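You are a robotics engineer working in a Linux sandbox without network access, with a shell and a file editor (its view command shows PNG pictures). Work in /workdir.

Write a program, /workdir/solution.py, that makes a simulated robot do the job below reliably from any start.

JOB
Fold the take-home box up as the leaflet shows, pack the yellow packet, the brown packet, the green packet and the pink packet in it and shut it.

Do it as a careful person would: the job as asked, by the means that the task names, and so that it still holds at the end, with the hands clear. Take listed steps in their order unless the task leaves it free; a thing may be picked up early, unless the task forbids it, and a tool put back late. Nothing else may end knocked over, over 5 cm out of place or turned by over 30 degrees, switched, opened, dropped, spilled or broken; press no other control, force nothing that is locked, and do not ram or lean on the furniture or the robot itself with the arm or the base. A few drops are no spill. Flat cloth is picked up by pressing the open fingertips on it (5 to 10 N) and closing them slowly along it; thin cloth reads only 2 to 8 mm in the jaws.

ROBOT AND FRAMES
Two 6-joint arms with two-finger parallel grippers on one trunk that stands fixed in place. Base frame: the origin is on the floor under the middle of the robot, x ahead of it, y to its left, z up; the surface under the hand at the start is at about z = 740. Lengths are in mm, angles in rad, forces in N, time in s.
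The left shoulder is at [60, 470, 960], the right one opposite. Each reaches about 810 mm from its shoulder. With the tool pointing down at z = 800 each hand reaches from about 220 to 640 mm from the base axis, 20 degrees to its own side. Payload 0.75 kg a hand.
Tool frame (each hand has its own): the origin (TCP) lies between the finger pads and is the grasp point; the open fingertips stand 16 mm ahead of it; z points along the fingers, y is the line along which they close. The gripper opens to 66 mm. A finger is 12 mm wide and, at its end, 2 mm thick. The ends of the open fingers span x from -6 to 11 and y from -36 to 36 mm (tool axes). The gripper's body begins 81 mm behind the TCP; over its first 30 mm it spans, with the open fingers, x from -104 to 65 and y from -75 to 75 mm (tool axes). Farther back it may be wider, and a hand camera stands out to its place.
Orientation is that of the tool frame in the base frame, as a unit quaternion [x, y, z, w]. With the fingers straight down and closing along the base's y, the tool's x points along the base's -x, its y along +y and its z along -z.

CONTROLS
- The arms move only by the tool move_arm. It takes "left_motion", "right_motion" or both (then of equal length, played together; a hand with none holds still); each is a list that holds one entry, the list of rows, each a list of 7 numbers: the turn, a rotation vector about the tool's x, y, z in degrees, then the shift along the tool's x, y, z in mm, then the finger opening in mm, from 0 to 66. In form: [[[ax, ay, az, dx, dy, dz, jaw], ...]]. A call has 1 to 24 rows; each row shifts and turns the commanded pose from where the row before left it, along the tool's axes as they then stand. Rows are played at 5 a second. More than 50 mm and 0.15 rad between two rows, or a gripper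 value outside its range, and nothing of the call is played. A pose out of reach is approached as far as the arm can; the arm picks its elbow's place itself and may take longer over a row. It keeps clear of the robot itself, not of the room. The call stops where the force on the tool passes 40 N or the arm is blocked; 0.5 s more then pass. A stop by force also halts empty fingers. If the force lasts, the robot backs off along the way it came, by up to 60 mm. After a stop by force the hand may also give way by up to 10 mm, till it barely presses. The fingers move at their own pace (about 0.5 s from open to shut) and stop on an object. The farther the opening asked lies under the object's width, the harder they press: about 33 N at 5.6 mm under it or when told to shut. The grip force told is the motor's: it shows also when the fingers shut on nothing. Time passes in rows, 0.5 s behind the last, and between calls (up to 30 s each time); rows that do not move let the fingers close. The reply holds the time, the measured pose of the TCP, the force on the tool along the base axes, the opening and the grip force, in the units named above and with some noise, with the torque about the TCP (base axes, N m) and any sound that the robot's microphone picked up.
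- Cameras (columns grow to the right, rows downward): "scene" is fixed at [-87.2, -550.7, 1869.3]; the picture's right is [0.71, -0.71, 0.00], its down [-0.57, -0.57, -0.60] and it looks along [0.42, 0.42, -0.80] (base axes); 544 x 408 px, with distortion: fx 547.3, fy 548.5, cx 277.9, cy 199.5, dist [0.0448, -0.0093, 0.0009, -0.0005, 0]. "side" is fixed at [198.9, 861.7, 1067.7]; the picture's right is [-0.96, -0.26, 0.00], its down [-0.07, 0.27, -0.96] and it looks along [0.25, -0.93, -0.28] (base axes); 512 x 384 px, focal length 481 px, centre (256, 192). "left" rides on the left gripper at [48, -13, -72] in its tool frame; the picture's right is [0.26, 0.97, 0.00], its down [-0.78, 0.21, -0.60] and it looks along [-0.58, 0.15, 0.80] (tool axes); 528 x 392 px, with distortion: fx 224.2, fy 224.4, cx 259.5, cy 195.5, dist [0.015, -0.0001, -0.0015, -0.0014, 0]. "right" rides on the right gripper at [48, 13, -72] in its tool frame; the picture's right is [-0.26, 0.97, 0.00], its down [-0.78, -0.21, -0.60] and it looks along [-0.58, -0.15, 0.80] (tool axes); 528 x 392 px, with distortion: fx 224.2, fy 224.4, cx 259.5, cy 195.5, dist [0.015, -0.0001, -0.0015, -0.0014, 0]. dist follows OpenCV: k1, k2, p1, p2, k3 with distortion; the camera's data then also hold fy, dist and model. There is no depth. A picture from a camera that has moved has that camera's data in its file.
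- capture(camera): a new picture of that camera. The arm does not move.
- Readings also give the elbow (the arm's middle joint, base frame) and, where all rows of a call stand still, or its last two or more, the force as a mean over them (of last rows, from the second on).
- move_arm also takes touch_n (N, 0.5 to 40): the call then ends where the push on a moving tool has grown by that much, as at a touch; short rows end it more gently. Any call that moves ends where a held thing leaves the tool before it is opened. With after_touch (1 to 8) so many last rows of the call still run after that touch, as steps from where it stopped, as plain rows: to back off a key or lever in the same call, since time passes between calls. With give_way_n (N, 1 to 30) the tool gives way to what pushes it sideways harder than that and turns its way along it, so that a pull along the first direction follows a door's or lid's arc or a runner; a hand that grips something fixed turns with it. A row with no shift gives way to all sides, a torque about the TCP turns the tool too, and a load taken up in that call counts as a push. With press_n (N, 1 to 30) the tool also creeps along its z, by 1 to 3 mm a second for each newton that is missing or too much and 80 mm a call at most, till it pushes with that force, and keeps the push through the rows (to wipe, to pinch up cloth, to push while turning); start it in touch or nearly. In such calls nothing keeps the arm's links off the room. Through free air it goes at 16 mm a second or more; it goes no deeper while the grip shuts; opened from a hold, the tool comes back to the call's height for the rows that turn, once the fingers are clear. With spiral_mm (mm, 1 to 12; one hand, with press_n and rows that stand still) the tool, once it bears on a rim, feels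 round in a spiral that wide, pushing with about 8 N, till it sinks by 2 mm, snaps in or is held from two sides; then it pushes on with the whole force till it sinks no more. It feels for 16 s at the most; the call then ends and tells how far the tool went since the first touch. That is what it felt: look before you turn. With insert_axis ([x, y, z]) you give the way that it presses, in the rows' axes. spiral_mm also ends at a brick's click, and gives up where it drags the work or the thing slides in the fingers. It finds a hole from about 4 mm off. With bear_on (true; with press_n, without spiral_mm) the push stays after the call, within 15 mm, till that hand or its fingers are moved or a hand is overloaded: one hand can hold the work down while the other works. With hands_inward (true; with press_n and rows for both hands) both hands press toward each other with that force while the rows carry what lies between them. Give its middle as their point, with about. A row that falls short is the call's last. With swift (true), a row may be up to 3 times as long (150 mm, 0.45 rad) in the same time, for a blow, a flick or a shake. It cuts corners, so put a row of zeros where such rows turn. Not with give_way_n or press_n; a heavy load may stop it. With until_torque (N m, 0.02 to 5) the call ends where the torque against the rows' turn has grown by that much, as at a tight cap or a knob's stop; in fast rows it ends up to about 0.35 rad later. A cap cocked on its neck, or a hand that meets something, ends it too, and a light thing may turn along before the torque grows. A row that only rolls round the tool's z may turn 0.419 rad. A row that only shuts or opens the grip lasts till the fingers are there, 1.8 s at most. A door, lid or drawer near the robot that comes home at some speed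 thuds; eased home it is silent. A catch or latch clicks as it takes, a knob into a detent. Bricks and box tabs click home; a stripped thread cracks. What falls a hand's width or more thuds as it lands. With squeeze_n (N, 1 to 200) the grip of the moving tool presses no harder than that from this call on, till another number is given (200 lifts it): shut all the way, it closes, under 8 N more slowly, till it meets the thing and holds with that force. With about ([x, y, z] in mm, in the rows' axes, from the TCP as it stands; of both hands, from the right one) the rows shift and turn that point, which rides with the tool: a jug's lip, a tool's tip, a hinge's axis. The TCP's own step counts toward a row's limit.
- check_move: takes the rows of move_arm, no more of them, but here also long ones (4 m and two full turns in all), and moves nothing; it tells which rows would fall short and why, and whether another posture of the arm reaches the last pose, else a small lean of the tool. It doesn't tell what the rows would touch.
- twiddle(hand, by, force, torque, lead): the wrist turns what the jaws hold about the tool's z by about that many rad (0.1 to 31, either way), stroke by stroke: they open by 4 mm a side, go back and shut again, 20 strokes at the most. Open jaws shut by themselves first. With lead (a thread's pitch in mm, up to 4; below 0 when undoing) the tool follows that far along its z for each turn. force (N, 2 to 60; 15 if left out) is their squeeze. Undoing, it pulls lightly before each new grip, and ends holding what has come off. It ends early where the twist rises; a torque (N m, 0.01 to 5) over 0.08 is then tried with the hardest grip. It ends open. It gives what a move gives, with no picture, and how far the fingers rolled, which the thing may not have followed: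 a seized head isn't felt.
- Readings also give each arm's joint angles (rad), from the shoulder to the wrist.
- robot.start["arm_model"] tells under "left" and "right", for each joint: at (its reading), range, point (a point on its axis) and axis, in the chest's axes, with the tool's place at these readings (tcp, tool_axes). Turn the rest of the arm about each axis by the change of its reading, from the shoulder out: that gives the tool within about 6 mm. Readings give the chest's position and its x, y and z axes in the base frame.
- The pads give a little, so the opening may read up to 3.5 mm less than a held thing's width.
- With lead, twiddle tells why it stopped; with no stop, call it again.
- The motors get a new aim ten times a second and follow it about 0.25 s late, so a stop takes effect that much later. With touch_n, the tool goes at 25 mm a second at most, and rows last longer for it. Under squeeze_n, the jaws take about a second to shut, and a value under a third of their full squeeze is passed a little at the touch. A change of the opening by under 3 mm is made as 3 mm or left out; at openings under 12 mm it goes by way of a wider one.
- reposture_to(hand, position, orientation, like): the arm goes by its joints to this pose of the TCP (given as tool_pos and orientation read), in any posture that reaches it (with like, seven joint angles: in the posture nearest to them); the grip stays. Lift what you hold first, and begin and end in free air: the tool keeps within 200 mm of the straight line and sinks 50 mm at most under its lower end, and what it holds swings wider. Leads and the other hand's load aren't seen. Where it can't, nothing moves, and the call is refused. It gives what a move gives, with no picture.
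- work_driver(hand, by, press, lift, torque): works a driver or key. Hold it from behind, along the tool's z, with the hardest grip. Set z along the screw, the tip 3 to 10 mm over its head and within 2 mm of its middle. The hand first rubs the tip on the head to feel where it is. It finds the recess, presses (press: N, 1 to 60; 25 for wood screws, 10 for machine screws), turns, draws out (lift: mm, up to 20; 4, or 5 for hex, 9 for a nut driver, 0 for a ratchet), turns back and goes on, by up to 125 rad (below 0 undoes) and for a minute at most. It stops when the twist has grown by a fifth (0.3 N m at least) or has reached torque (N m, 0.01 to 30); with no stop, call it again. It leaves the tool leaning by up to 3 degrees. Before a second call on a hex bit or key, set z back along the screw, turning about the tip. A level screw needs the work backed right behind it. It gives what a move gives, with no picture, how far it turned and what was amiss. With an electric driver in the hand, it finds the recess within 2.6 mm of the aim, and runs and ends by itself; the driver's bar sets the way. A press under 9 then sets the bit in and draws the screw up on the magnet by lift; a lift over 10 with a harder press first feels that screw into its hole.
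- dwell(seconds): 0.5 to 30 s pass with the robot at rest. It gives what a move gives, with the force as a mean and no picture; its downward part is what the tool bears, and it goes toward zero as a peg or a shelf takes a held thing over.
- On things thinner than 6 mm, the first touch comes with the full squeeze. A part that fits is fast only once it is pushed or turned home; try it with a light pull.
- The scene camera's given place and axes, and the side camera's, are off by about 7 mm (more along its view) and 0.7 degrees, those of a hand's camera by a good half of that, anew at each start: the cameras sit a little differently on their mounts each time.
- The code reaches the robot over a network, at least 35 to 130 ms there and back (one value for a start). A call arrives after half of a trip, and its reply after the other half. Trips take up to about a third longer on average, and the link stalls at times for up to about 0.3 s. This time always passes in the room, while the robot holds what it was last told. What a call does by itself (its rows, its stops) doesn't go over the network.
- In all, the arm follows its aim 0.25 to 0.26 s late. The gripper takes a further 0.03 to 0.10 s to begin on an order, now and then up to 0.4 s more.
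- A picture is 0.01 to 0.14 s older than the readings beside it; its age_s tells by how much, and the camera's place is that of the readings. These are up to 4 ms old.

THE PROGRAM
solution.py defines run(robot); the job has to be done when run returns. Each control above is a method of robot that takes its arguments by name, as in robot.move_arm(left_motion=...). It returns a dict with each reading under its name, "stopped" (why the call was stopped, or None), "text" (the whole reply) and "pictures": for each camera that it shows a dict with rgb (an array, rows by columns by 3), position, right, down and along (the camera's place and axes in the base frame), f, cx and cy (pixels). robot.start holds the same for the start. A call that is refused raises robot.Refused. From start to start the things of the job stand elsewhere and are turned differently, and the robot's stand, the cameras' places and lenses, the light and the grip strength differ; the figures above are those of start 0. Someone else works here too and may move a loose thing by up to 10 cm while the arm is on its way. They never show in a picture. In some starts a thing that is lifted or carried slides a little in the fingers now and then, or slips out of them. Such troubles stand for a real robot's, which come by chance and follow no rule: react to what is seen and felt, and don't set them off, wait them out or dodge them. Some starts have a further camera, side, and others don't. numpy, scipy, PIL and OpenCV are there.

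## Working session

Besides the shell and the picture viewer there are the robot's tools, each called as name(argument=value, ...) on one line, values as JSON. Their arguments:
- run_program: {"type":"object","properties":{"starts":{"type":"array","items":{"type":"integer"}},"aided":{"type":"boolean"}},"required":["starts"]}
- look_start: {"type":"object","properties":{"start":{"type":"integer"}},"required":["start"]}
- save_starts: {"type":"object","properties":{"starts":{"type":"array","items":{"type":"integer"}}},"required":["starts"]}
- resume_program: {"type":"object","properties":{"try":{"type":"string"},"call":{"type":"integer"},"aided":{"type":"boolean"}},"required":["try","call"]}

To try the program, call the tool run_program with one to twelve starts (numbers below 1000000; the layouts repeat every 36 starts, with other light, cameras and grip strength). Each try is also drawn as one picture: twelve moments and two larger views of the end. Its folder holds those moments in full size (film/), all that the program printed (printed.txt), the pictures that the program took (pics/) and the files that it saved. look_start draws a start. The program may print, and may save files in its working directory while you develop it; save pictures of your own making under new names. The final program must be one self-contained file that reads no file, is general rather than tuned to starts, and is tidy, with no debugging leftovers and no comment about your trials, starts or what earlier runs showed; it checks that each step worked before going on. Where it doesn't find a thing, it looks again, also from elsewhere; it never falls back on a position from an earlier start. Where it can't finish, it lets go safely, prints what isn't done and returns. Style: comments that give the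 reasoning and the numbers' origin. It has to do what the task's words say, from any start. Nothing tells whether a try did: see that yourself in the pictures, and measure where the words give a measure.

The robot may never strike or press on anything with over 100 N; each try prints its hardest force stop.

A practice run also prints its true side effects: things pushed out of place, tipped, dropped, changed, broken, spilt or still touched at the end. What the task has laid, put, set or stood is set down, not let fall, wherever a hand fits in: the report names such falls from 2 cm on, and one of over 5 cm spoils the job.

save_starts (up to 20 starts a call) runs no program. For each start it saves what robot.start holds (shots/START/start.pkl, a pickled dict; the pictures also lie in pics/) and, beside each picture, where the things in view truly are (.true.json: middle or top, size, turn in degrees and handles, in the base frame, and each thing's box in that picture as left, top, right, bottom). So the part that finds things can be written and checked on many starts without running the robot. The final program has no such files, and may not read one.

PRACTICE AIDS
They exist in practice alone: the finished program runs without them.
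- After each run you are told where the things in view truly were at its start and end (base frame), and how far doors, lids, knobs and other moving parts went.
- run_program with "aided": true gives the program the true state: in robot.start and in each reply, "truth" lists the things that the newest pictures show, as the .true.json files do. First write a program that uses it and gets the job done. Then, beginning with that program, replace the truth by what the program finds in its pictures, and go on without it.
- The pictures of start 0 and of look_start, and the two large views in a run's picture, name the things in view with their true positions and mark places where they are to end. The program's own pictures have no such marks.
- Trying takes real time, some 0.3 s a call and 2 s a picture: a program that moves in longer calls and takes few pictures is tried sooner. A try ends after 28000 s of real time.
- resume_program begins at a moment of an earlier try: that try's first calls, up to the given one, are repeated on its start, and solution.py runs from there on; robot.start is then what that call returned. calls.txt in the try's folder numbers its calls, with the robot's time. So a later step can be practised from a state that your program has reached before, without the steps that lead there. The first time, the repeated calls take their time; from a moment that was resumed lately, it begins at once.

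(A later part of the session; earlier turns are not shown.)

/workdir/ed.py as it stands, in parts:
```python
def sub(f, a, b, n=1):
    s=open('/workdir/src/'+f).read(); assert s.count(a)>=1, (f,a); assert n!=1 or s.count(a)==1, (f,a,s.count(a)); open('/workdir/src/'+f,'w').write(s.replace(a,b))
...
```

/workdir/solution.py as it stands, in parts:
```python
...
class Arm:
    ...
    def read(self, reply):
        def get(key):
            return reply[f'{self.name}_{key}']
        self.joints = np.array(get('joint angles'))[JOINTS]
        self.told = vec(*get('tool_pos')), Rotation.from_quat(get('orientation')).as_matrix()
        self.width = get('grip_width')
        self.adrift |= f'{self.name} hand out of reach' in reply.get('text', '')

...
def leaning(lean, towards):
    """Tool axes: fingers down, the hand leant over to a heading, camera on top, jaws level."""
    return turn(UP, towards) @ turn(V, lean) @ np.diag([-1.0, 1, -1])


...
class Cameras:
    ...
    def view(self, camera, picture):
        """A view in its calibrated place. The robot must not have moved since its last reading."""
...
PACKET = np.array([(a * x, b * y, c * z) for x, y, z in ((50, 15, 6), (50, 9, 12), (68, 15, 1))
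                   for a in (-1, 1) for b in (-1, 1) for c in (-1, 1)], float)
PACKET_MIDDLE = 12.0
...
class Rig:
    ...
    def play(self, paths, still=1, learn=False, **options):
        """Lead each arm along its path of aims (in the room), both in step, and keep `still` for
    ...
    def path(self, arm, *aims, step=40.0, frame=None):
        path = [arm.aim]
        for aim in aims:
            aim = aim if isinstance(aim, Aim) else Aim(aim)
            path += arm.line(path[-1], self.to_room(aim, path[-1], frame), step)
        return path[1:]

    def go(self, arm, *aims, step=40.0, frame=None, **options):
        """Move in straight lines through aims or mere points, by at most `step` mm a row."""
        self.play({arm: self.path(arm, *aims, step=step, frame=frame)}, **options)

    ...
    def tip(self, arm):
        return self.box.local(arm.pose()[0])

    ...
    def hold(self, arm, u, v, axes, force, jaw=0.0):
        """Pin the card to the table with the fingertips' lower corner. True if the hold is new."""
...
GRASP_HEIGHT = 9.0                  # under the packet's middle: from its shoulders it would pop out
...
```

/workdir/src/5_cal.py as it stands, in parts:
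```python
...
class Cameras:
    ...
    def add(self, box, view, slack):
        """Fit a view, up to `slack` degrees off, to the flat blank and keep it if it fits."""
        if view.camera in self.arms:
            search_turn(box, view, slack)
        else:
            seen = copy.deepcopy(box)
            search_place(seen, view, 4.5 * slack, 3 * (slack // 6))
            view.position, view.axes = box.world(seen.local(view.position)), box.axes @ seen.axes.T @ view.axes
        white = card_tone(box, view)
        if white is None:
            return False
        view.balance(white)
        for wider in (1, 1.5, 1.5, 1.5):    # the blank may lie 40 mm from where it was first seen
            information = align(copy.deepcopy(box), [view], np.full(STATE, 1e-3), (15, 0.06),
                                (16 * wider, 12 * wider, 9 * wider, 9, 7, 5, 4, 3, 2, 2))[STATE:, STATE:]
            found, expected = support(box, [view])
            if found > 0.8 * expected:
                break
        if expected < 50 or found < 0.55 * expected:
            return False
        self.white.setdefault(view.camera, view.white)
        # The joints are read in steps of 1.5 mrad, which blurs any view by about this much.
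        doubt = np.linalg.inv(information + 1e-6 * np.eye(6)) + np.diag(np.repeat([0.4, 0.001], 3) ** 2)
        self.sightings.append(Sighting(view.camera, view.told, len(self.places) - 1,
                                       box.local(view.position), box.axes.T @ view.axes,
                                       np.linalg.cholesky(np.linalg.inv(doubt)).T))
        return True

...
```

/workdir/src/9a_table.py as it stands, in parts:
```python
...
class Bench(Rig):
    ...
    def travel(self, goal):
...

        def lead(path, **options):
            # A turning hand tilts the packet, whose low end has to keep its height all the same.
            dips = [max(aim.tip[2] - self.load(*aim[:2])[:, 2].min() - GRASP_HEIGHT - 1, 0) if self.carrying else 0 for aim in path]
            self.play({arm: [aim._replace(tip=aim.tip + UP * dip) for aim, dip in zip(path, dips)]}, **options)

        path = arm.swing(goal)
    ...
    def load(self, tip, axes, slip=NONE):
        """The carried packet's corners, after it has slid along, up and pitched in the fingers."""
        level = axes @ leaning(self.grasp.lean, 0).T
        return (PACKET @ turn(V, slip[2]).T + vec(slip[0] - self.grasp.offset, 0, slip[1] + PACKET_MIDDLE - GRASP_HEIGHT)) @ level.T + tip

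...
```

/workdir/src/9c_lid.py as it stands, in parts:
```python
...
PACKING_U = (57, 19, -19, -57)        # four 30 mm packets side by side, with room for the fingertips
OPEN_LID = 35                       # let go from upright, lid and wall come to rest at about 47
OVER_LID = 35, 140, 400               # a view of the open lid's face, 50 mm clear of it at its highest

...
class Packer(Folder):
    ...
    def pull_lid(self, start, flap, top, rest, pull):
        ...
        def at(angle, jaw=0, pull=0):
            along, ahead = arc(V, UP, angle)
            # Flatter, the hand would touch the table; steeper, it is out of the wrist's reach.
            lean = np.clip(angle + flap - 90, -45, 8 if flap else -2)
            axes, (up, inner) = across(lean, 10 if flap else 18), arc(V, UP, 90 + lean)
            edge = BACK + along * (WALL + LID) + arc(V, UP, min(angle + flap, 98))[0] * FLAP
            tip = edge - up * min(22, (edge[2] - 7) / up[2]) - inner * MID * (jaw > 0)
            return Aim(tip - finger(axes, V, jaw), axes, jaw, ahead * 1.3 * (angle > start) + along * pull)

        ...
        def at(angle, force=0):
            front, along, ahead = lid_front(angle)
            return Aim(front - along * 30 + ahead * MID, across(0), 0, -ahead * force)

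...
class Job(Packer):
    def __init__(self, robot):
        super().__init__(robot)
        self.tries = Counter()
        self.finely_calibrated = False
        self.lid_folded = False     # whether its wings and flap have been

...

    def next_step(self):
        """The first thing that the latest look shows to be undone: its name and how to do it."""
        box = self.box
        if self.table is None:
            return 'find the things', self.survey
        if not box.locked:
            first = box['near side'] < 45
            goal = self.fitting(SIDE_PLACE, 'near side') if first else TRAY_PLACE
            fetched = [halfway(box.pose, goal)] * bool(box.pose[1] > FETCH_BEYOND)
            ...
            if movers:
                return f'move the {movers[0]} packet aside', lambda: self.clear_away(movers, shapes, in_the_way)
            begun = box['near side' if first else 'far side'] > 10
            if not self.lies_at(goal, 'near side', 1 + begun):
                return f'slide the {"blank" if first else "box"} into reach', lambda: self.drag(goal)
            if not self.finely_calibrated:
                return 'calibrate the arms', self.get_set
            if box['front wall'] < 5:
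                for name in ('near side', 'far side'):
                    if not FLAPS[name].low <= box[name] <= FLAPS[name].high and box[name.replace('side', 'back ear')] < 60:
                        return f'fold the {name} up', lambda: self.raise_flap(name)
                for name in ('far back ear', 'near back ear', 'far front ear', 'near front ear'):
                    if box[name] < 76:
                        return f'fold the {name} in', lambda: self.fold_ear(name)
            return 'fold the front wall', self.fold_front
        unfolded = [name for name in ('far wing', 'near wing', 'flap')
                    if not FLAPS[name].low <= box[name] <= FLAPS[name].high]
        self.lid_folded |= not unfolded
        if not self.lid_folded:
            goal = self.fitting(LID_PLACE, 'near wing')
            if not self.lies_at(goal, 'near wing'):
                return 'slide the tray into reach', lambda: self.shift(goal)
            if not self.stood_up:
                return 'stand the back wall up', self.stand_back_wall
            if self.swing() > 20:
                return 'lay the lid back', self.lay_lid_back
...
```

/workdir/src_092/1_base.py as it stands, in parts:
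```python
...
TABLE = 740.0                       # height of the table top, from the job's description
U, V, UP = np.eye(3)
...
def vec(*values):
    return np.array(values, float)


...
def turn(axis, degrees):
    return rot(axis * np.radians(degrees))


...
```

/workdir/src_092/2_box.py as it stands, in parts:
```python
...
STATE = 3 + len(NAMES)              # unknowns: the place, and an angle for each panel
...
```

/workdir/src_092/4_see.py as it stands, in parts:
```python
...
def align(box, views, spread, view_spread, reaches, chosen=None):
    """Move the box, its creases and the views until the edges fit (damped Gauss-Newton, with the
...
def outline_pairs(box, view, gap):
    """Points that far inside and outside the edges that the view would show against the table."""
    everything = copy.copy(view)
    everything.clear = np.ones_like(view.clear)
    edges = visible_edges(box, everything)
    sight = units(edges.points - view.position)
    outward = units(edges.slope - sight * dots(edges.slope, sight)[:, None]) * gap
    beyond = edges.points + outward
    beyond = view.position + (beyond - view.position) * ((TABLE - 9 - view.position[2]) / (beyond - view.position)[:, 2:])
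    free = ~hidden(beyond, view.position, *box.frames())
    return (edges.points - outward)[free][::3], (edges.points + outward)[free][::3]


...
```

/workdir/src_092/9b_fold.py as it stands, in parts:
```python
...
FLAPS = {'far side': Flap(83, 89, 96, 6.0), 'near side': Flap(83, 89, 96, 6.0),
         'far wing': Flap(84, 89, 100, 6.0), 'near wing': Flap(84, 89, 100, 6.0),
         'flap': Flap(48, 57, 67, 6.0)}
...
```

```bash
cd /workdir && cat > e1.py <<'E'
from ed import sub, between
sub('5_cal.py', '''        for wider in (1, 1.5, 1.5, 1.5):    # the blank may lie 40 mm from where it was first seen
            information = align(copy.deepcopy(box), [view], np.full(STATE, 1e-3), (15, 0.06),
                                (16 * wider, 12 * wider, 9 * wider, 9, 7, 5, 4, 3, 2, 2))[STATE:, STATE:]
''', '''        for _ in range(4):      # the uncalibrated scene camera may have put the blank 40 mm off
            information = align(copy.deepcopy(box), [view], np.full(STATE, 1e-3), (15, 0.06),
                                (16, 12, 9, 7, 5, 4, 3, 2, 2))[STATE:, STATE:]
''')
E
python3 e1.py; awk 'length>120{print FILENAME":"FNR": "$0}' src/*.py; cat src/1_base.py src/2_box.py src/6_things.py
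```

```text
src/4_see.py:209:     beyond = view.position + (beyond - view.position) * ((TABLE - 9 - view.position[2]) / (beyond - view.position)[:, 2:])
src/9a_table.py:136:             dips = [max(aim.tip[2] - self.load(*aim[:2])[:, 2].min() - GRASP_HEIGHT - 1, 0) if self.carrying else 0 for aim in path]
src/9a_table.py:152:         return (PACKET @ turn(V, slip[2]).T + vec(slip[0] - self.grasp.offset, 0, slip[1] + PACKET_MIDDLE - GRASP_HEIGHT)) @ level.T + tip
src/9b_fold.py:205:         if self.hold(holder, 0, *((45, leaning(33, 90)) if front else (-50, leaning(35, -90))), 12) or name in self.doubts:
src/9c_lid.py:102:         self.go(left, first, *[at(start + (level - start) * t, 60 - 52 * t * t, 3 * t - 3) for t in (0.15, 0.5, 0.8, 1)],
src/9c_lid.py:105:             self.play({left: self.path(left, at(level, 0, pull / 2), *[at(angle, 0, pull) for angle in np.linspace(level, top, 9)]),
src/9c_lid.py:309:                     if not FLAPS[name].low <= box[name] <= FLAPS[name].high and box[name.replace('side', 'back ear')] < 60:
"""Fold a take-home box from its flat blank, pack four packets in it and shut it.

Units are mm, N and s; angles are in degrees, except for joints and rotation vectors (rad).
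Most moves are laid out in the box's own frame: its origin is on the table under the middle of
the box's base, u points away from the robot, v from the front wall to the lid, z up.
"""
import copy
import itertools
from collections import Counter, namedtuple

import cv2
import numpy as np
from scipy.optimize import least_squares, minimize
from scipy.spatial.transform import Rotation

TABLE = 740.0                       # height of the table top, from the job's description
U, V, UP = np.eye(3)
NONE = np.zeros(3)


class Trouble(Exception):
    """A step didn't go as meant: back off, look, and try it again."""


class GiveUp(Exception):
    """The job can't be finished."""


# ------------------------------------------------------------------------------------ geometry

def vec(*values):
    return np.array(values, float)


def norm(v):
    return float(np.linalg.norm(v))


def unit(v):
    return np.asarray(v, float) / (norm(v) + 1e-12)


def rot(w):
    """The matrix of a rotation vector."""
    angle = norm(w)
    x, y, z = unit(w)
    k = np.array([[0, -z, y], [z, 0, -x], [-y, x, 0]])
    return np.eye(3) + np.sin(angle) * k + (1 - np.cos(angle)) * k @ k


def logrot(matrix):
    return Rotation.from_matrix(matrix).as_rotvec()


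def turn(axis, degrees):
    return rot(axis * np.radians(degrees))


def squared(columns):
    """The rotation matrix nearest to three rounded axes."""
    return Rotation.from_matrix(np.array(columns, float).T).as_matrix()


def arc(start, towards, degrees):
    """The direction that far from `start` on the way to `towards`, and the way it is moving."""
    c, s = np.cos(np.radians(degrees)), np.sin(np.radians(degrees))
    return start * c + towards * s, towards * c - start * s


def heading(v):
    return np.degrees(np.arctan2(v[1], v[0]))


def wrap(degrees, period=360):
    return (degrees + period / 2) % period - period / 2


class Place:
    """A frame that lies on the table: x, y and the turn about the vertical."""

    def __init__(self, x, y, yaw):
        self.pose = vec(x, y, yaw)

    @property
    def axes(self):
        return turn(UP, self.pose[2])

    @property
    def origin(self):
        return vec(self.pose[0], self.pose[1], TABLE)

    def world(self, points):
        return np.asarray(points, float) @ self.axes.T + self.origin

    def local(self, points):
        return (points - self.origin) @ self.axes
# ------------------------------------------------------------------------------------- the box
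# The blank's measures are taken from pictures of it. The card is 3 mm thick and creases about
# its middle plane. "Near" and "far" are as seen from the robot.

CARD = 3.0
MID = CARD / 2
Panel = namedtuple('Panel', 'parent crease out length outline cuts')


def blank_panels():
    """Each panel: its parent, a point on its crease, the way it lies from there when flat, how
    far it reaches, its (convex) outline in the flat blank and the lines along which it is cut."""
    panels = {}

    def add(name, parent, crease, out, outline, cut, more=()):
        outline = np.array(outline, float)
        cuts = [(outline[i], outline[(i + 1) % len(outline)]) for i in cut]
        cuts += [(vec(*a), vec(*b)) for a, b in more]
        length = ((outline - crease) @ out[:2]).max()
        panels[name] = Panel(parent, vec(*crease, MID), out, length, outline, cuts)

    def strip(v0, half0, v1, half1):
        return [(-half0, v0), (half0, v0), (half1, v1), (-half1, v1)]

    # Base and back wall each turn about their common crease: the tray can tip up, too.
    add('base', None, (0, 86.5), -V, strip(-86.5, 91.5, 86.5, 91.5), ())
    for s, hand in ((-1, 'near'), (1, 'far')):
        def flip(*points):
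            return [(s * u, v) for u, v in points]
        side = hand + ' side'
        add(side, 'base', (s * 91.5, 0), s * U,
            flip((91.5, -83.2), (135, -83.2), (135, 83.2), (91.5, 83.2)), [1])
        add(hand + ' front ear', side, (s * 113.5, -83.2), -V,
            flip((94.3, -83.2), (94.3, -138.7), (123.3, -138.7), (133, -119.3), (133, -83.2)),
            [1, 2, 3])
        add(hand + ' back ear', side, (s * 113.5, 83.2), V,
            flip((94.3, 83.2), (94.3, 133.4), (123.3, 133.4), (133, 114), (133, 83.2)), [1, 2, 3])
    add('front wall', 'base', (0, -86.5), -V, strip(-86.5, 91.5, -129.6, 91.5), [1, 3])
    add('wall top', 'front wall', (0, -129.6), -V, strip(-129.6, 88.8, -136.3, 88.3), ())
    add('inner wall', 'wall top', (0, -136.3), -V, strip(-136.3, 88.3, -176.2, 85.6), [1, 3],
        [((a, v), (b, v)) for a, b, v in ((-85.6, -67.5, -176.2), (-65, -34, -179.1),
                                          (-31.5, 31.5, -176.2), (34, 65, -179.1),
                                          (67.5, 85.6, -176.2))])
    add('back wall', None, (0, 86.5), V, strip(86.5, 91.5, 129.8, 91.5), [1, 3])
    add('lid', 'back wall', (0, 129.8), V, strip(129.8, 86.8, 293, 86.8), ())
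    for s, hand in ((-1, 'near'), (1, 'far')):
        curve = ((86.8, 135.7), (93, 136.8), (101, 143), (111, 154.5), (121, 174), (121, 272),
                 (86.8, 285))
        add(hand + ' wing', 'lid', (s * 86.8, 220), s * U, [(s * u, v) for u, v in curve],
            [1, 2, 3, 4, 5])
    add('flap', 'lid', (0, 293), V, strip(293, 81.7, 328, 69.3), [1, 2, 3])
    return panels


def lineage(name):
    return [name] + lineage(PANELS[name].parent) if name else []


PANELS = blank_panels()
NAMES = list(PANELS)
WALL, LID, FLAP = (PANELS[name].length for name in ('back wall', 'lid', 'flap'))
STATE = 3 + len(NAMES)              # unknowns: the place, and an angle for each panel
NEIGHBOUR = np.array([NAMES.index(panel.parent or 'base') for panel in PANELS.values()])
CREASE = np.array([panel.crease for panel in PANELS.values()])
HINGE = np.array([np.cross(panel.out, UP) for panel in PANELS.values()])
CARRIES = np.array([[a in lineage(b) for b in NAMES] for a in NAMES])       # [a, b]: b turns with a
SLOTS = [((s * 31.5, v), (s * 68, v), way) for s in (-1, 1) for v, way in ((-82.1, 1), (-77.6, -1))]
MARK_SPACING = 5.0


# The angles at which the locked front holds these creases; its top doesn't fold quite square.
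LOCKED = {'near side': 90, 'far side': 90, 'near front ear': 89.5, 'far front ear': 89.5,
          'front wall': 89.5, 'wall top': 84, 'inner wall': 95}


class Box(Place):
    """Where the box lies, and the angle of each crease (0 is flat, 90 is as in the shut box)."""

    def __init__(self, x, y, yaw):
        super().__init__(x, y, yaw)
        self.angles = np.zeros(len(NAMES))
        self.locked = False         # whether the front's tabs are in their slots

    def __getitem__(self, name):
        return self.angles[NAMES.index(name)]

    def __setitem__(self, name, angle):
        self.angles[NAMES.index(name)] = angle

    def lock(self):
        self.locked = True
        for name, angle in LOCKED.items():
            self[name] = angle

    def frames(self):
        """For each panel the rotation and shift that take it from the flat blank to the room."""
        turns = Rotation.from_rotvec(HINGE * np.radians(self.angles)[:, None]).as_matrix()
        shifts = CREASE - np.einsum('pij,pj->pi', turns, CREASE)
        for k, (panel, parent) in enumerate(zip(PANELS.values(), NEIGHBOUR)):
            axes, origin = (turns[parent], shifts[parent]) if panel.parent else (self.axes, self.origin)
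            turns[k], shifts[k] = axes @ turns[k], axes @ shifts[k] + origin
        return turns, shifts

    def outlines(self):
        return [np.c_[panel.outline, np.full(len(panel.outline), MID)] @ axes.T + shift
                for panel, axes, shift in zip(PANELS.values(), *self.frames())]


def fences():
    """Each panel's outline as eight half planes: a point is within if point @ out < at."""
    outs, ats = np.zeros((len(NAMES), 2, 8)), np.ones((len(NAMES), 1, 8))
    for k, panel in enumerate(PANELS.values()):
        for i, (a, b) in enumerate(zip(panel.outline, np.roll(panel.outline, -1, axis=0))):
            outs[k, :, i] = outward(a, b, panel)
            ats[k, 0, i] = a @ outs[k, :, i]
    return outs, ats


def outward(a, b, panel):
    out = unit([b[1] - a[1], a[0] - b[0]])
    return out * np.sign(out @ (a - panel.outline.mean(0)))


def edge_marks():
    """Points along the cut edges and creases: place, outward way, panel, and whether it is cut."""
    marks = []

    def add(a, b, out, panel, cut):
        length = norm(b - a)
        count = max(1, round((length - 4) / MARK_SPACING))
        for k in range(count):
            point = a + (b - a) * (2 + (k + 0.5) / count * (length - 4)) / length
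            marks.append((vec(*point, MID), vec(*out, 0), NAMES.index(panel), cut))

    for name, panel in PANELS.items():
        for a, b in panel.cuts:
            add(a, b, outward(a, b, panel), name, True)
        if name != 'base':
            root = [p for p in panel.outline if abs((p - panel.crease[:2]) @ panel.out[:2]) < 0.1]
            add(root[0], root[-1], -panel.out[:2], name, False)
    for a, b, way in SLOTS:
        add(vec(*a), vec(*b), (0, way), 'base', True)
    return [np.array(column) for column in zip(*marks)]


MARK_AT, MARK_OUT, MARK_PANEL, MARK_CUT = edge_marks()
FENCE_OUT, FENCE_AT = fences()


# -------------------------------------------------------------- packets, table and the leaflet

COLOURS = ['yellow', 'brown', 'green', 'pink']      # in the order that the job names them
# A packet is 136 x 30 x 24 mm: a rounded body whose ends are crimped flat.
PACKET = np.array([(a * x, b * y, c * z) for x, y, z in ((50, 15, 6), (50, 9, 12), (68, 15, 1))
                   for a in (-1, 1) for b in (-1, 1) for c in (-1, 1)], float)
PACKET_MIDDLE = 12.0
LEAFLET_HALF, LEAFLET_SLANT = 210.0, vec(np.sin(0.63), 0, np.cos(0.63))     # A3, leaning back


def kinds(view):
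    """What each pixel shows, by its tone. Wood and card lie on the line green = 0.14 warm."""
    warm, green, light = view.tone.transpose(2, 0, 1)
    red = 0.14 * warm - green
    plain = abs(red) < 0.06
    return {'yellow': (warm > 0.75) & (red < -0.04),
            'brown': (red > 0.06) & (red < 0.23) & (light < -0.4) & (warm > 0.12),
            'green': (red < -0.15) & (warm < 0.6),
            'pink': red > 0.25,
            'wood': plain & (warm > 0.18) & (warm < 0.65) & (light > -0.8),
            'paper': plain & (warm < 0.13) & (light > -0.7)}


def packet_votes(view, colour):
    """1 where the packet shows, -1 where it surely isn't, 0 where something may be hiding it."""
    kind = kinds(view)
    others = np.any([kind[c] for c in COLOURS if c != colour], axis=0)
    glare = view.tone[..., LIGHT] > 0.15
    # The flat top may mirror a lamp, so what the packet's colour encloses speaks for it too.
    patches = cv2.morphologyEx(kind[colour].astype(np.uint8), cv2.MORPH_OPEN, np.ones((3, 3)))
    enclosed = np.zeros_like(patches)
    for contour in cv2.findContours(patches, cv2.RETR_EXTERNAL, cv2.CHAIN_APPROX_SIMPLE)[0]:
        cv2.fillConvexPoly(enclosed, cv2.convexHull(contour), 1)
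    rest = np.select([others, enclosed > 0, glare], [-0.3, 0.4, -0.3], -1) * view.clear
    return np.where(kind[colour], 1, rest).astype(np.float32)


class Outline:
    """Sums votes over the outline of a convex thing in a view, to a fraction of a pixel."""

    def __init__(self, view, votes):
        self.view, self.sums = view, np.cumsum(votes, axis=1)

    def __call__(self, points):
        """The sum of the votes and the outline's area."""
        if ((points - self.view.position) @ self.view.axes[:, 2]).min() < 5:
            return 0.0, 1.0
        a = cv2.convexHull(self.view.pixels(points).astype(np.float32))[:, 0]
        b = np.roll(a, -1, axis=0)
        low, high = a[:, 1].min(), a[:, 1].max()
        rows = (low + (np.arange(64) + 0.5) / 64 * (high - low))[:, None]
        crosses = (a[:, 1] < rows) != (b[:, 1] < rows)
        columns = a[:, 0] + (rows - a[:, 1]) * (b - a)[:, 0] / np.where(crosses, (b - a)[:, 1], 1)
        ends = np.array([np.where(crosses, columns, 1e9).min(1), np.where(crosses, columns, -1e9).max(1)])
        at = np.dstack([np.clip(ends - 0.5, 0, self.sums.shape[1] - 1), [rows[:, 0]] * 2])
        left, right = sample(self.sums, at)
        return (right - left).mean() * (high - low), (ends[1] - ends[0]).mean() * (high - low)


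def climb(score, start, steps):
    """The nearby parameters with the best score. A slight pull keeps in place what isn't seen."""
    simplex = np.vstack([np.zeros(len(start)), np.eye(len(start))])
    return start + steps * minimize(lambda x: 0.001 * x @ x - score(start + x * steps), simplex[0],
                                    method='Nelder-Mead',
                                    options={'initial_simplex': simplex, 'xatol': 0.03, 'fatol': 1e-3}).x


def fit_outline(shape, start, steps, outlines):
    """The parameters with which shape() covers most votes, and the share covered in each view."""
    areas = np.array([outline(shape(start))[1] for outline in outlines])
    weights = np.sqrt(areas) / np.sqrt(areas).sum()     # a view counts by how finely it shows it

    def shares(x):
        return np.array([outline(shape(x))[0] for outline in outlines]) / areas

    best = climb(lambda x: weights @ shares(x), start, steps)
    return best, shares(best)


def packet_points(pose, floor=0.0):
    return Place(*pose).world(PACKET + UP * (PACKET_MIDDLE + floor))


def apart(pose, other):
    """About how far a packet's end lies from where it would in the other pose."""
    return norm((pose - other)[:2]) + abs(wrap(pose[2] - other[2], 180))


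def table_grid(xs, ys, height=0.0):
    return np.stack(np.meshgrid(xs, ys, [TABLE + height], indexing='ij'), axis=-1)[:, :, 0]


def find_packet(colour, views, near=None, tray=None):
    """The packet's place on the table, or in a tray, and how much of it the best view shows."""
    votes, floor = [packet_votes(view, colour) for view in views], CARD if tray else 0.0
    # Seen from above at half its height, a packet is a bar of 136 x 30 mm: try that at all turns.
    x, y, reach = (470, -60, 420) if near is None else (*near[:2], 200)
    steps = np.arange(-reach, reach + 1, 5.0)
    grid = table_grid(x + steps, y + steps, PACKET_MIDDLE + floor)
    seen = np.array([sample(v, view.pixels(grid)) for view, v in zip(views, votes)])
    plan = (np.maximum(seen, 0).max(0) + 0.3 * np.minimum(seen, 0).min(0)).astype(np.float32)
    if tray:        # its walls take on colour from the packets: next to pink they look brown
        plan[(abs(tray.local(grid)[..., :2]) > 84).any(-1)] = -0.3
    cells = table_grid(*[np.arange(-70, 71, 5.0)] * 2)
    best = -np.inf, None
    for yaw in range(0, 180, 10):
        bar = (abs(Place(0, 0, yaw).local(cells)[..., :2]) < [66, 14]).all(-1).astype(np.float32)
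        scores = cv2.filter2D(plan, -1, bar / bar.sum(), borderType=cv2.BORDER_CONSTANT)
        if scores.max() > best[0]:
            best = scores.max(), vec(*grid.reshape(-1, 3)[scores.argmax(), :2], yaw)
    outlines = [Outline(view, v) for view, v in zip(views, votes)]
    pose, shares = fit_outline(lambda p: packet_points(p, floor), best[1], vec(5, 5, 5), outlines)
    return pose, shares.max()


def find_table(views, box):
    """The x of the table's near edge and the y of its right end: as far as wood is seen."""
    xs, ys = np.arange(520, 150, -2.0), np.arange(450, -520, -4.0)
    grid = table_grid(xs, ys)
    wood, covered = np.zeros((2, len(xs), len(ys)), bool)
    for view in views:
        kind, pixels = kinds(view), view.pixels(grid)
        # A camera beyond an edge would take the table's side for more of its top.
        fair = ((grid[..., :2] < view.position[:2]) | (grid[..., :2] > [330, -220])).all(-1)
        wood |= fair & (sample(kind['wood'].astype(np.float32), pixels) > 0.5)
        covered |= sample(np.any([kind[c] for c in COLOURS], axis=0).astype(np.float32), pixels) > 0.2
    covered |= (abs(box.local(grid)[..., :2] - [0, 75]) < [140, 258]).all(-1)
    votes = np.where(wood, 1, np.where(covered, 0.05, -0.3))
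    near = xs[np.cumsum(votes[:, ys > -220].sum(1)).argmax()] - 1
    return near, ys[np.cumsum(votes[xs > near + 15].sum(0)).argmax()]


def leaflet_points(pose, ups, count=2):
    return Place(*pose).world([LEAFLET_SLANT * up + V * v for up in ups
                               for v in np.linspace(-LEAFLET_HALF, LEAFLET_HALF, count)])


def find_leaflet(views, box):
    """The middle of the leaflet's foot and its turn: paper above that line, wood before it."""
    outlines = []
    for view in views:
        kind = kinds(view)
        votes = kind['paper'] - kind['wood'].astype(np.float32)
        for panel in box.outlines():
            cv2.fillConvexPoly(votes, np.int32(np.clip(view.pixels(panel), -9999, 9999)), -1)
        outlines.append(Outline(view, votes))

    def score(pose):
        sheet = leaflet_points(pose, (0, 70))
        before = Place(*pose).world([(x, y * LEAFLET_HALF, 0) for x in (-35, 0) for y in (-1, 1)])
        return sum(np.divide(*outline(sheet)) - np.divide(*outline(before)) for outline in outlines)

    start = max((vec(x, y, 0) for x in range(520, 800, 30) for y in range(-80, 361, 60)), key=score)
    return climb(score, start, vec(20, 40, 5))
```

```bash
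cd /workdir && cat > e1.py <<'E'
from ed import sub, between
sub('1_base.py', '''shut it.

Units are''', '''shut it.

The steps are the leaflet's: sides up, ears in, the front up and rolled over till its tabs click,
the back wall up, wings and flap in; then the packets, and the lid shut with its flap tucked in.
One hand pins the card while the other one folds. After each step a model of the box is fitted to
new pictures and the first thing still undone is done next, so a step that failed is repeated.

Units are''')
s=open('src/2_box.py').read()
if not s.startswith('\n'): open('src/2_box.py','w').write('\n\n'+s)
sub('4_see.py', '''    beyond = edges.points + outward
    beyond = view.position + (beyond - view.position) * ((TABLE - 9 - view.position[2]) / (beyond - view.position)[:, 2:])
''', '''    rays = edges.points + outward - view.position
    beyond = view.position + rays * (TABLE - 9 - view.position[2]) / rays[:, 2:]
''')
sub('9a_table.py', '''        def lead(path, **options):
            # A turning hand tilts the packet, whose low end has to keep its height all the same.
            dips = [max(aim.tip[2] - self.load(*aim[:2])[:, 2].min() - GRASP_HEIGHT - 1, 0) if self.carrying else 0 for aim in path]
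            self.play({arm: [aim._replace(tip=aim.tip + UP * dip) for aim, dip in zip(path, dips)]}, **options)
''', '''        def lifted(aim):
            # A turning hand tilts the packet, whose low end has to keep its height all the same.
            dip = aim.tip[2] - self.load(aim.tip, aim.axes)[:, 2].min() - GRASP_HEIGHT - 1
            return aim._replace(tip=aim.tip + UP * max(dip, 0))

        def lead(path, **options):
            self.play({arm: list(map(lifted, path)) if self.carrying else path}, **options)
''')
sub('9a_table.py', '''        return (PACKET @ turn(V, slip[2]).T + vec(slip[0] - self.grasp.offset, 0, slip[1] + PACKET_MIDDLE - GRASP_HEIGHT)) @ level.T + tip
''', '''        middle = vec(slip[0] - self.grasp.offset, 0, slip[1] + PACKET_MIDDLE - GRASP_HEIGHT)
        return (PACKET @ turn(V, slip[2]).T + middle) @ level.T + tip
''')
sub('9b_fold.py', '''        if self.hold(holder, 0, *((45, leaning(33, 90)) if front else (-50, leaning(35, -90))), 12) or name in self.doubts:
''', '''        v, axes = (45, leaning(33, 90)) if front else (-50, leaning(35, -90))
        if self.hold(holder, 0, v, axes, 12) or name in self.doubts:
''')
sub('9c_lid.py', '''        self.go(left, first, *[at(start + (level - start) * t, 60 - 52 * t * t, 3 * t - 3) for t in (0.15, 0.5, 0.8, 1)],
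                at(level), still=3)
        if left.width > 0.5:
            self.play({left: self.path(left, at(level, 0, pull / 2), *[at(angle, 0, pull) for angle in np.linspace(level, top, 9)]),
''', '''        lifting = [at(start + (level - start) * t, 60 - 52 * t * t, 3 * t - 3) for t in (0.15, 0.5, 0.8, 1)]
        self.go(left, first, *lifting, at(level), still=3)
        if left.width > 0.5:
            pulling = [at(angle, 0, pull) for angle in np.linspace(level, top, 9)]
            self.play({left: self.path(left, at(level, 0, pull / 2), *pulling),
''')
sub('9c_lid.py', '''            # Flatter, the hand would touch the table; steeper, it is out of the wrist's reach.
''', '''            # Flatter, the hand would touch the table; steeper, it is out of the wrist's reach.
            # Pointing farther out it would straighten the wrist, which then rolls unforeseeably.
''')
sub('9c_lid.py', '''                for name in ('near side', 'far side'):
                    if not FLAPS[name].low <= box[name] <= FLAPS[name].high and box[name.replace('side', 'back ear')] < 60:
                        return''', '''                for name in ('near side', 'far side'):
                    if not self.folded(name) and box[name.replace('side', 'back ear')] < 60:
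                        return''')
sub('9c_lid.py', '''        unfolded = [name for name in ('far wing', 'near wing', 'flap')
                    if not FLAPS[name].low <= box[name] <= FLAPS[name].high]
''', '''        unfolded = [name for name in ('far wing', 'near wing', 'flap') if not self.folded(name)]
''')
sub('9c_lid.py', '''    def next_step(self):''', '''    def folded(self, flap):
        return FLAPS[flap].low <= self.box[flap] <= FLAPS[flap].high

    def next_step(self):''')
sub('9c_lid.py', "self.lid_folded = False     # whether its wings and flap have been", "self.lid_folded = False     # whether the lid's wings and flap have been folded")
sub('9c_lid.py', '''OPEN_LID = 35                       # let go from upright, lid and wall come to rest at about 47
OVER_LID = 35, 140, 400               # a view''', '''OPEN_LID = 35                         # let go from upright, lid and wall come to rest at about 47
OVER_LID = 35, 140, 400               # a view''')
E
python3 e1.py; python3 chk.py; sh b.sh clean; python3 -m pyflakes solution.py 2>/dev/null; python3 -m pycodestyle --max-line-length=120 solution.py 2>/dev/null | head; grep -n -i "trial\|start [0-9]\|earlier run\|my runs\|debug\|TODO" solution.py | head; sh b.sh "MAX=8"
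```

```text
unknown set()
unused {'run'}
unused attrs set()
unknown self. set()
lines 2482 longer than 120: 0
built
built
```

run_program(starts=[152,147], aided=true)

```text
start 152: the program ran to its end; ended at 1075 s after 629 calls; force stops 0; side effects: none; picture: runs/096_start152/film.png
truly, at the start (base frame, mm): take-home box middle [418.0, 69.0, 742.0], turned 12.0 degrees; packet middle [299.0, -254.0, 752.0], turned -105.0 degrees; take-home box inside top [418.0, 70.0, 743.0], turned 12.0 degrees; packet middle [386.0, -222.0, 752.0], turned -79.0 degrees; packet middle [566.0, -208.0, 752.0], turned -90.0 degrees; packet middle [484.0, -195.0, 752.0], turned -105.0 degrees; take-home box left side middle [308.0, 45.0, 742.0], turned to -0.0 degrees (shut 90.0, open 0.0); take-home box left front ear middle [331.0, -63.0, 742.0], turned to -0.0 degrees (shut 90.0, open 0.0); take-home box front wall middle [441.0, -37.0, 742.0], turned to -0.0 degrees (shut 90.0, open 0.0); take-home box wall top middle [447.0, -61.0, 742.0], turned to 0.0 degrees (shut 90.0, open 0.0); take-home box left back ear middle [285.0, 150.0, 742.0], turned to 0.0 degrees (shut 90.0, open 0.0); take-home box back wall middle [396.0, 175.0, 742.0], turned to -0.1 degrees (shut 90.0, open 0.0); take-home box inner wall middle [452.0, -85.0, 742.0], turned to 0.0 degrees (shut 90.0, open 0.0); take-home box right side middle [529.0, 93.0, 742.0], turned to -0.0 degrees (shut 90.0, open 0.0); take-home box right front ear middle [552.0, -15.0, 742.0], turned to -0.0 degrees (shut 90.0, open 0.0); take-home box right back ear middle [506.0, 198.0, 742.0], turned to 0.0 degrees (shut 90.0, open 0.0)
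truly, at the end (base frame, mm): take-home box middle [378.0, -89.0, 741.0], turned -1.0 degrees; packet middle [437.0, -91.0, 755.0], turned -92.0 degrees; take-home box inside top [378.0, -87.0, 743.0], turned -1.0 degrees; packet middle [399.0, -86.0, 755.0], turned -91.0 degrees; packet middle [359.0, -85.0, 755.0], turned -91.0 degrees; packet middle [319.0, -92.0, 758.0], turned -90.0 degrees; take-home box wall top middle [376.0, -172.0, 785.0], turned to 89.0 degrees (shut 90.0, open 0.0); take-home box front wall middle [376.0, -175.0, 763.0], turned to 89.3 degrees (shut 90.0, open 0.0); take-home box right front ear middle [440.0, -174.0, 763.0], turned to 89.5 degrees (shut 90.0, open 0.0); take-home box inner wall middle [376.0, -168.0, 764.0], turned to 90.0 degrees (shut 90.0, open 0.0); take-home box lid flap middle [376.0, -164.0, 761.0], turned to 84.5 degrees (shut 90.0, open 0.0); take-home box left front ear middle [311.0, -170.0, 763.0], turned to 89.5 degrees (shut 90.0, open 0.0); take-home box lid middle [378.0, -82.0, 781.0], turned to 95.1 degrees (shut 90.0, open 0.0); take-home box right side middle [469.0, -91.0, 763.0], turned to 89.8 degrees (shut 90.0, open 0.0); take-home box right lid wing middle [464.0, -86.0, 765.0], turned to 93.4 degrees (shut 90.0, open 0.0); take-home box left side middle [286.0, -86.0, 763.0], turned to 89.9 degrees (shut 90.0, open 0.0)
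truly, parts that move: take-home box left side turns from 90 (shut) to 0 (open) degrees: -0 at the start, -0 to 158.6 on the way, 89.9 at the end; take-home box left front ear turns from 90 (shut) to 0 (open) degrees: -0 at the start, -71.5 to 149.5 on the way, 89.5 at the end; take-home box front wall turns from 90 (shut) to 0 (open) degrees: -0 at the start, -0 to 90.6 on the way, 89.3 at the end; take-home box wall top turns from 90 (shut) to 0 (open) degrees: 0 at the start, 0 to 98.1 on the way, 89 at the end; take-home box left back ear turns from 90 (shut) to 0 (open) degrees: 0 at the start, -71.4 to 150.6 on the way, 89.3 at the end; take-home box back wall turns from 90 (shut) to 0 (open) degrees: -0.1 at the start, -1 to 90.6 on the way, 87.2 at the end; take-home box inner wall turns from 90 (shut) to 0 (open) degrees: 0 at the start, 0 to 109.2 on the way, 90 at the end; take-home box right side turns from 90 (shut) to 0 (open) degrees: -0 at the start, -0 to 160.7 on the way, 89.8 at the end
Trouble when trying to move the pink packet aside: stopped in row 3 (right hand): the held thing left the tool; the commanded pose is now the measured one
While withdrawing: stopped in row 1 (right hand): the held thing left the tool; the commanded pose is now the measured one
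Trouble when trying to move the pink packet aside: stopped in row 5 (right hand): the held thing left the tool; the commanded pose is now the measured one
The box is folded, packed and shut.
calls 629 t1075 steps 43 last: None | T[378 -89 -2] ns=90 nfe=90 nbe=89 fs=90 ffe=90 fbe=89 fw=89 wt=89 iw=90 bw=87 l=95 nwg=91 fwg=93 fl=84

start 147: the program ran to its end; ended at 1079 s after 621 calls; force stops 0; side effects: none; picture: runs/096_start147/film.png
truly, at the start (base frame, mm): take-home box middle [365.0, 58.0, 742.0], turned -2.0 degrees; packet middle [273.0, -216.0, 752.0], turned -79.0 degrees; take-home box inside top [365.0, 60.0, 743.0], turned -2.0 degrees; packet middle [385.0, -184.0, 752.0], turned -80.0 degrees; packet middle [472.0, -220.0, 752.0], turned -82.0 degrees; packet middle [602.0, -143.0, 752.0], turned 8.0 degrees; take-home box left side middle [252.0, 63.0, 742.0], turned to -0.0 degrees (shut 90.0, open 0.0); take-home box left back ear middle [256.0, 170.0, 742.0], turned to 0.0 degrees (shut 90.0, open 0.0); take-home box left front ear middle [248.0, -48.0, 742.0], turned to -0.0 degrees (shut 90.0, open 0.0); take-home box back wall middle [369.0, 166.0, 742.0], turned to -0.1 degrees (shut 90.0, open 0.0); take-home box inner wall middle [359.0, -99.0, 742.0], turned to 0.0 degrees (shut 90.0, open 0.0); take-home box front wall middle [361.0, -50.0, 742.0], turned to -0.0 degrees (shut 90.0, open 0.0); take-home box wall top middle [360.0, -75.0, 742.0], turned to 0.0 degrees (shut 90.0, open 0.0); take-home box right side middle [478.0, 54.0, 742.0], turned to -0.0 degrees (shut 90.0, open 0.0); take-home box left lid wing middle [270.0, 276.0, 741.0], turned to 0.0 degrees (shut 90.0, open 0.0); take-home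 box right back ear middle [482.0, 161.0, 742.0], turned to 0.0 degrees (shut 90.0, open 0.0)
truly, at the end (base frame, mm): take-home box middle [380.0, -88.0, 741.0], turned -1.0 degrees; packet middle [438.0, -83.0, 755.0], turned -92.0 degrees; take-home box inside top [380.0, -86.0, 743.0], turned -1.0 degrees; packet middle [400.0, -78.0, 755.0], turned 89.0 degrees; packet middle [363.0, -84.0, 755.0], turned -91.0 degrees; packet middle [323.0, -84.0, 755.0], turned -91.0 degrees; take-home box wall top middle [380.0, -172.0, 785.0], turned to 84.6 degrees (shut 90.0, open 0.0); take-home box front wall middle [380.0, -175.0, 763.0], turned to 89.3 degrees (shut 90.0, open 0.0); take-home box inner wall middle [380.0, -168.0, 764.0], turned to 94.4 degrees (shut 90.0, open 0.0); take-home box right front ear middle [444.0, -172.0, 763.0], turned to 89.6 degrees (shut 90.0, open 0.0); take-home box lid flap middle [380.0, -163.0, 761.0], turned to 84.5 degrees (shut 90.0, open 0.0); take-home box left front ear middle [315.0, -171.0, 763.0], turned to 89.5 degrees (shut 90.0, open 0.0); take-home box lid middle [381.0, -81.0, 781.0], turned to 95.1 degrees (shut 90.0, open 0.0); take-home box right side middle [472.0, -89.0, 763.0], turned to 90.9 degrees (shut 90.0, open 0.0); take-home box right lid wing middle [467.0, -84.0, 765.0], turned to 91.1 degrees (shut 90.0, open 0.0); take-home box left side middle [289.0, -87.0, 763.0], turned to 89.6 degrees (shut 90.0, open 0.0)
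truly, parts that move: take-home box left side turns from 90 (shut) to 0 (open) degrees: -0 at the start, -0 to 157.8 on the way, 89.6 at the end; take-home box left back ear turns from 90 (shut) to 0 (open) degrees: 0 at the start, -68.7 to 150.3 on the way, 89.3 at the end; take-home box left front ear turns from 90 (shut) to 0 (open) degrees: -0 at the start, -68.7 to 148.9 on the way, 89.5 at the end; take-home box back wall turns from 90 (shut) to 0 (open) degrees: -0.1 at the start, -1.1 to 90.6 on the way, 87.2 at the end; take-home box inner wall turns from 90 (shut) to 0 (open) degrees: 0 at the start, 0 to 109.8 on the way, 94.4 at the end; take-home box front wall turns from 90 (shut) to 0 (open) degrees: -0 at the start, -0 to 90.6 on the way, 89.3 at the end; take-home box wall top turns from 90 (shut) to 0 (open) degrees: 0 at the start, 0 to 98.1 on the way, 84.6 at the end; take-home box right side turns from 90 (shut) to 0 (open) degrees: -0 at the start, -0 to 160.7 on the way, 90.9 at the end
The box is folded, packed and shut.
calls 621 t1079 steps 44 last: None | T[380 -88 -1] ns=90 nfe=90 nbe=89 fs=91 ffe=90 fbe=89 fw=89 wt=85 iw=94 bw=87 l=95 nwg=91 fwg=91 fl=84
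```

```bash
cd /workdir && cp -r src src_096 && sh b.sh clean && python3 chk.py; wc solution.py; head -60 solution.py; cat b.sh; cat sm.sh
```

```text
built
unknown set()
unused {'run'}
unused attrs set()
unknown self. set()
lines 2482 longer than 120: 0
  2482  16271 126571 solution.py
"""Fold a take-home box from its flat blank, pack four packets in it and shut it.

The steps are the leaflet's: sides up, ears in, the front up and rolled over till its tabs click,
the back wall up, wings and flap in; then the packets, and the lid shut with its flap tucked in.
One hand pins the card while the other one folds. After each step a model of the box is fitted to
new pictures and the first thing still undone is done next, so a step that failed is repeated.

Units are mm, N and s; angles are in degrees, except for joints and rotation vectors (rad).
Most moves are laid out in the box's own frame: its origin is on the table under the middle of
the box's base, u points away from the robot, v from the front wall to the lid, z up.
"""
import copy
import itertools
from collections import Counter, namedtuple

import cv2
import numpy as np
from scipy.optimize import least_squares, minimize
from scipy.spatial.transform import Rotation

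TABLE = 740.0                       # height of the table top, from the job's description
U, V, UP = np.eye(3)
NONE = np.zeros(3)


class Trouble(Exception):
    """A step didn't go as meant: back off, look, and try it again."""


class GiveUp(Exception):
    """The job can't be finished."""


# ------------------------------------------------------------------------------------ geometry

def vec(*values):
    return np.array(values, float)


def norm(v):
    return float(np.linalg.norm(v))


def unit(v):
    return np.asarray(v, float) / (norm(v) + 1e-12)


def rot(w):
    """The matrix of a rotation vector."""
    angle = norm(w)
    x, y, z = unit(w)
    k = np.array([[0, -z, y], [z, 0, -x], [-y, x, 0]])
    return np.eye(3) + np.sin(angle) * k + (1 - np.cos(angle)) * k @ k


def logrot(matrix):
    return Rotation.from_matrix(matrix).as_rotvec()


def turn(axis, degrees):
#!/bin/bash
# dev build: sh b.sh "OVERRIDE=True,STOP='pack'"     clean build: sh b.sh clean
cd /workdir
if [ "$1" = clean ]; then cat src/*.py > solution.py; else { cat src/*.py; echo; echo "CFGTEXT = '''CFG.update(dict($1))''' "; cat dev/hook.py; } > solution.py; fi
python3 -m py_compile solution.py && echo built
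#!/bin/bash
# summary of a batch: notes, stops, odd looks, repeated steps
for d in runs/$1_start*; do echo "== $d: $(grep '^>> calls' $d/log.txt | cut -c4-170)"; grep '^STEP' $d/log.txt | sed 's/^STEP call [0-9]* t[0-9]* //; s/ |.*//' | sort | uniq -c | awk '{n=$1; $1=""; lim=1; if ($0 ~ /side up|wing up|flap up|raise the lid|box into/) lim=2; if ($0 ~ /front wall/) lim=4; if ($0 ~ /look into/) lim=5; if ($0 ~ /blank into/) lim=3; if (n>lim) printf "   x%d%s;", n, $0} END {print ""}'; grep -E '^>> |!!|MISS' $d/log.txt | grep -vE "^>> calls|click|The box is folded" | cut -c1-150 | sed 's/the commanded.*//; s/(the readings.*//' | head -${2:-8}; done
```

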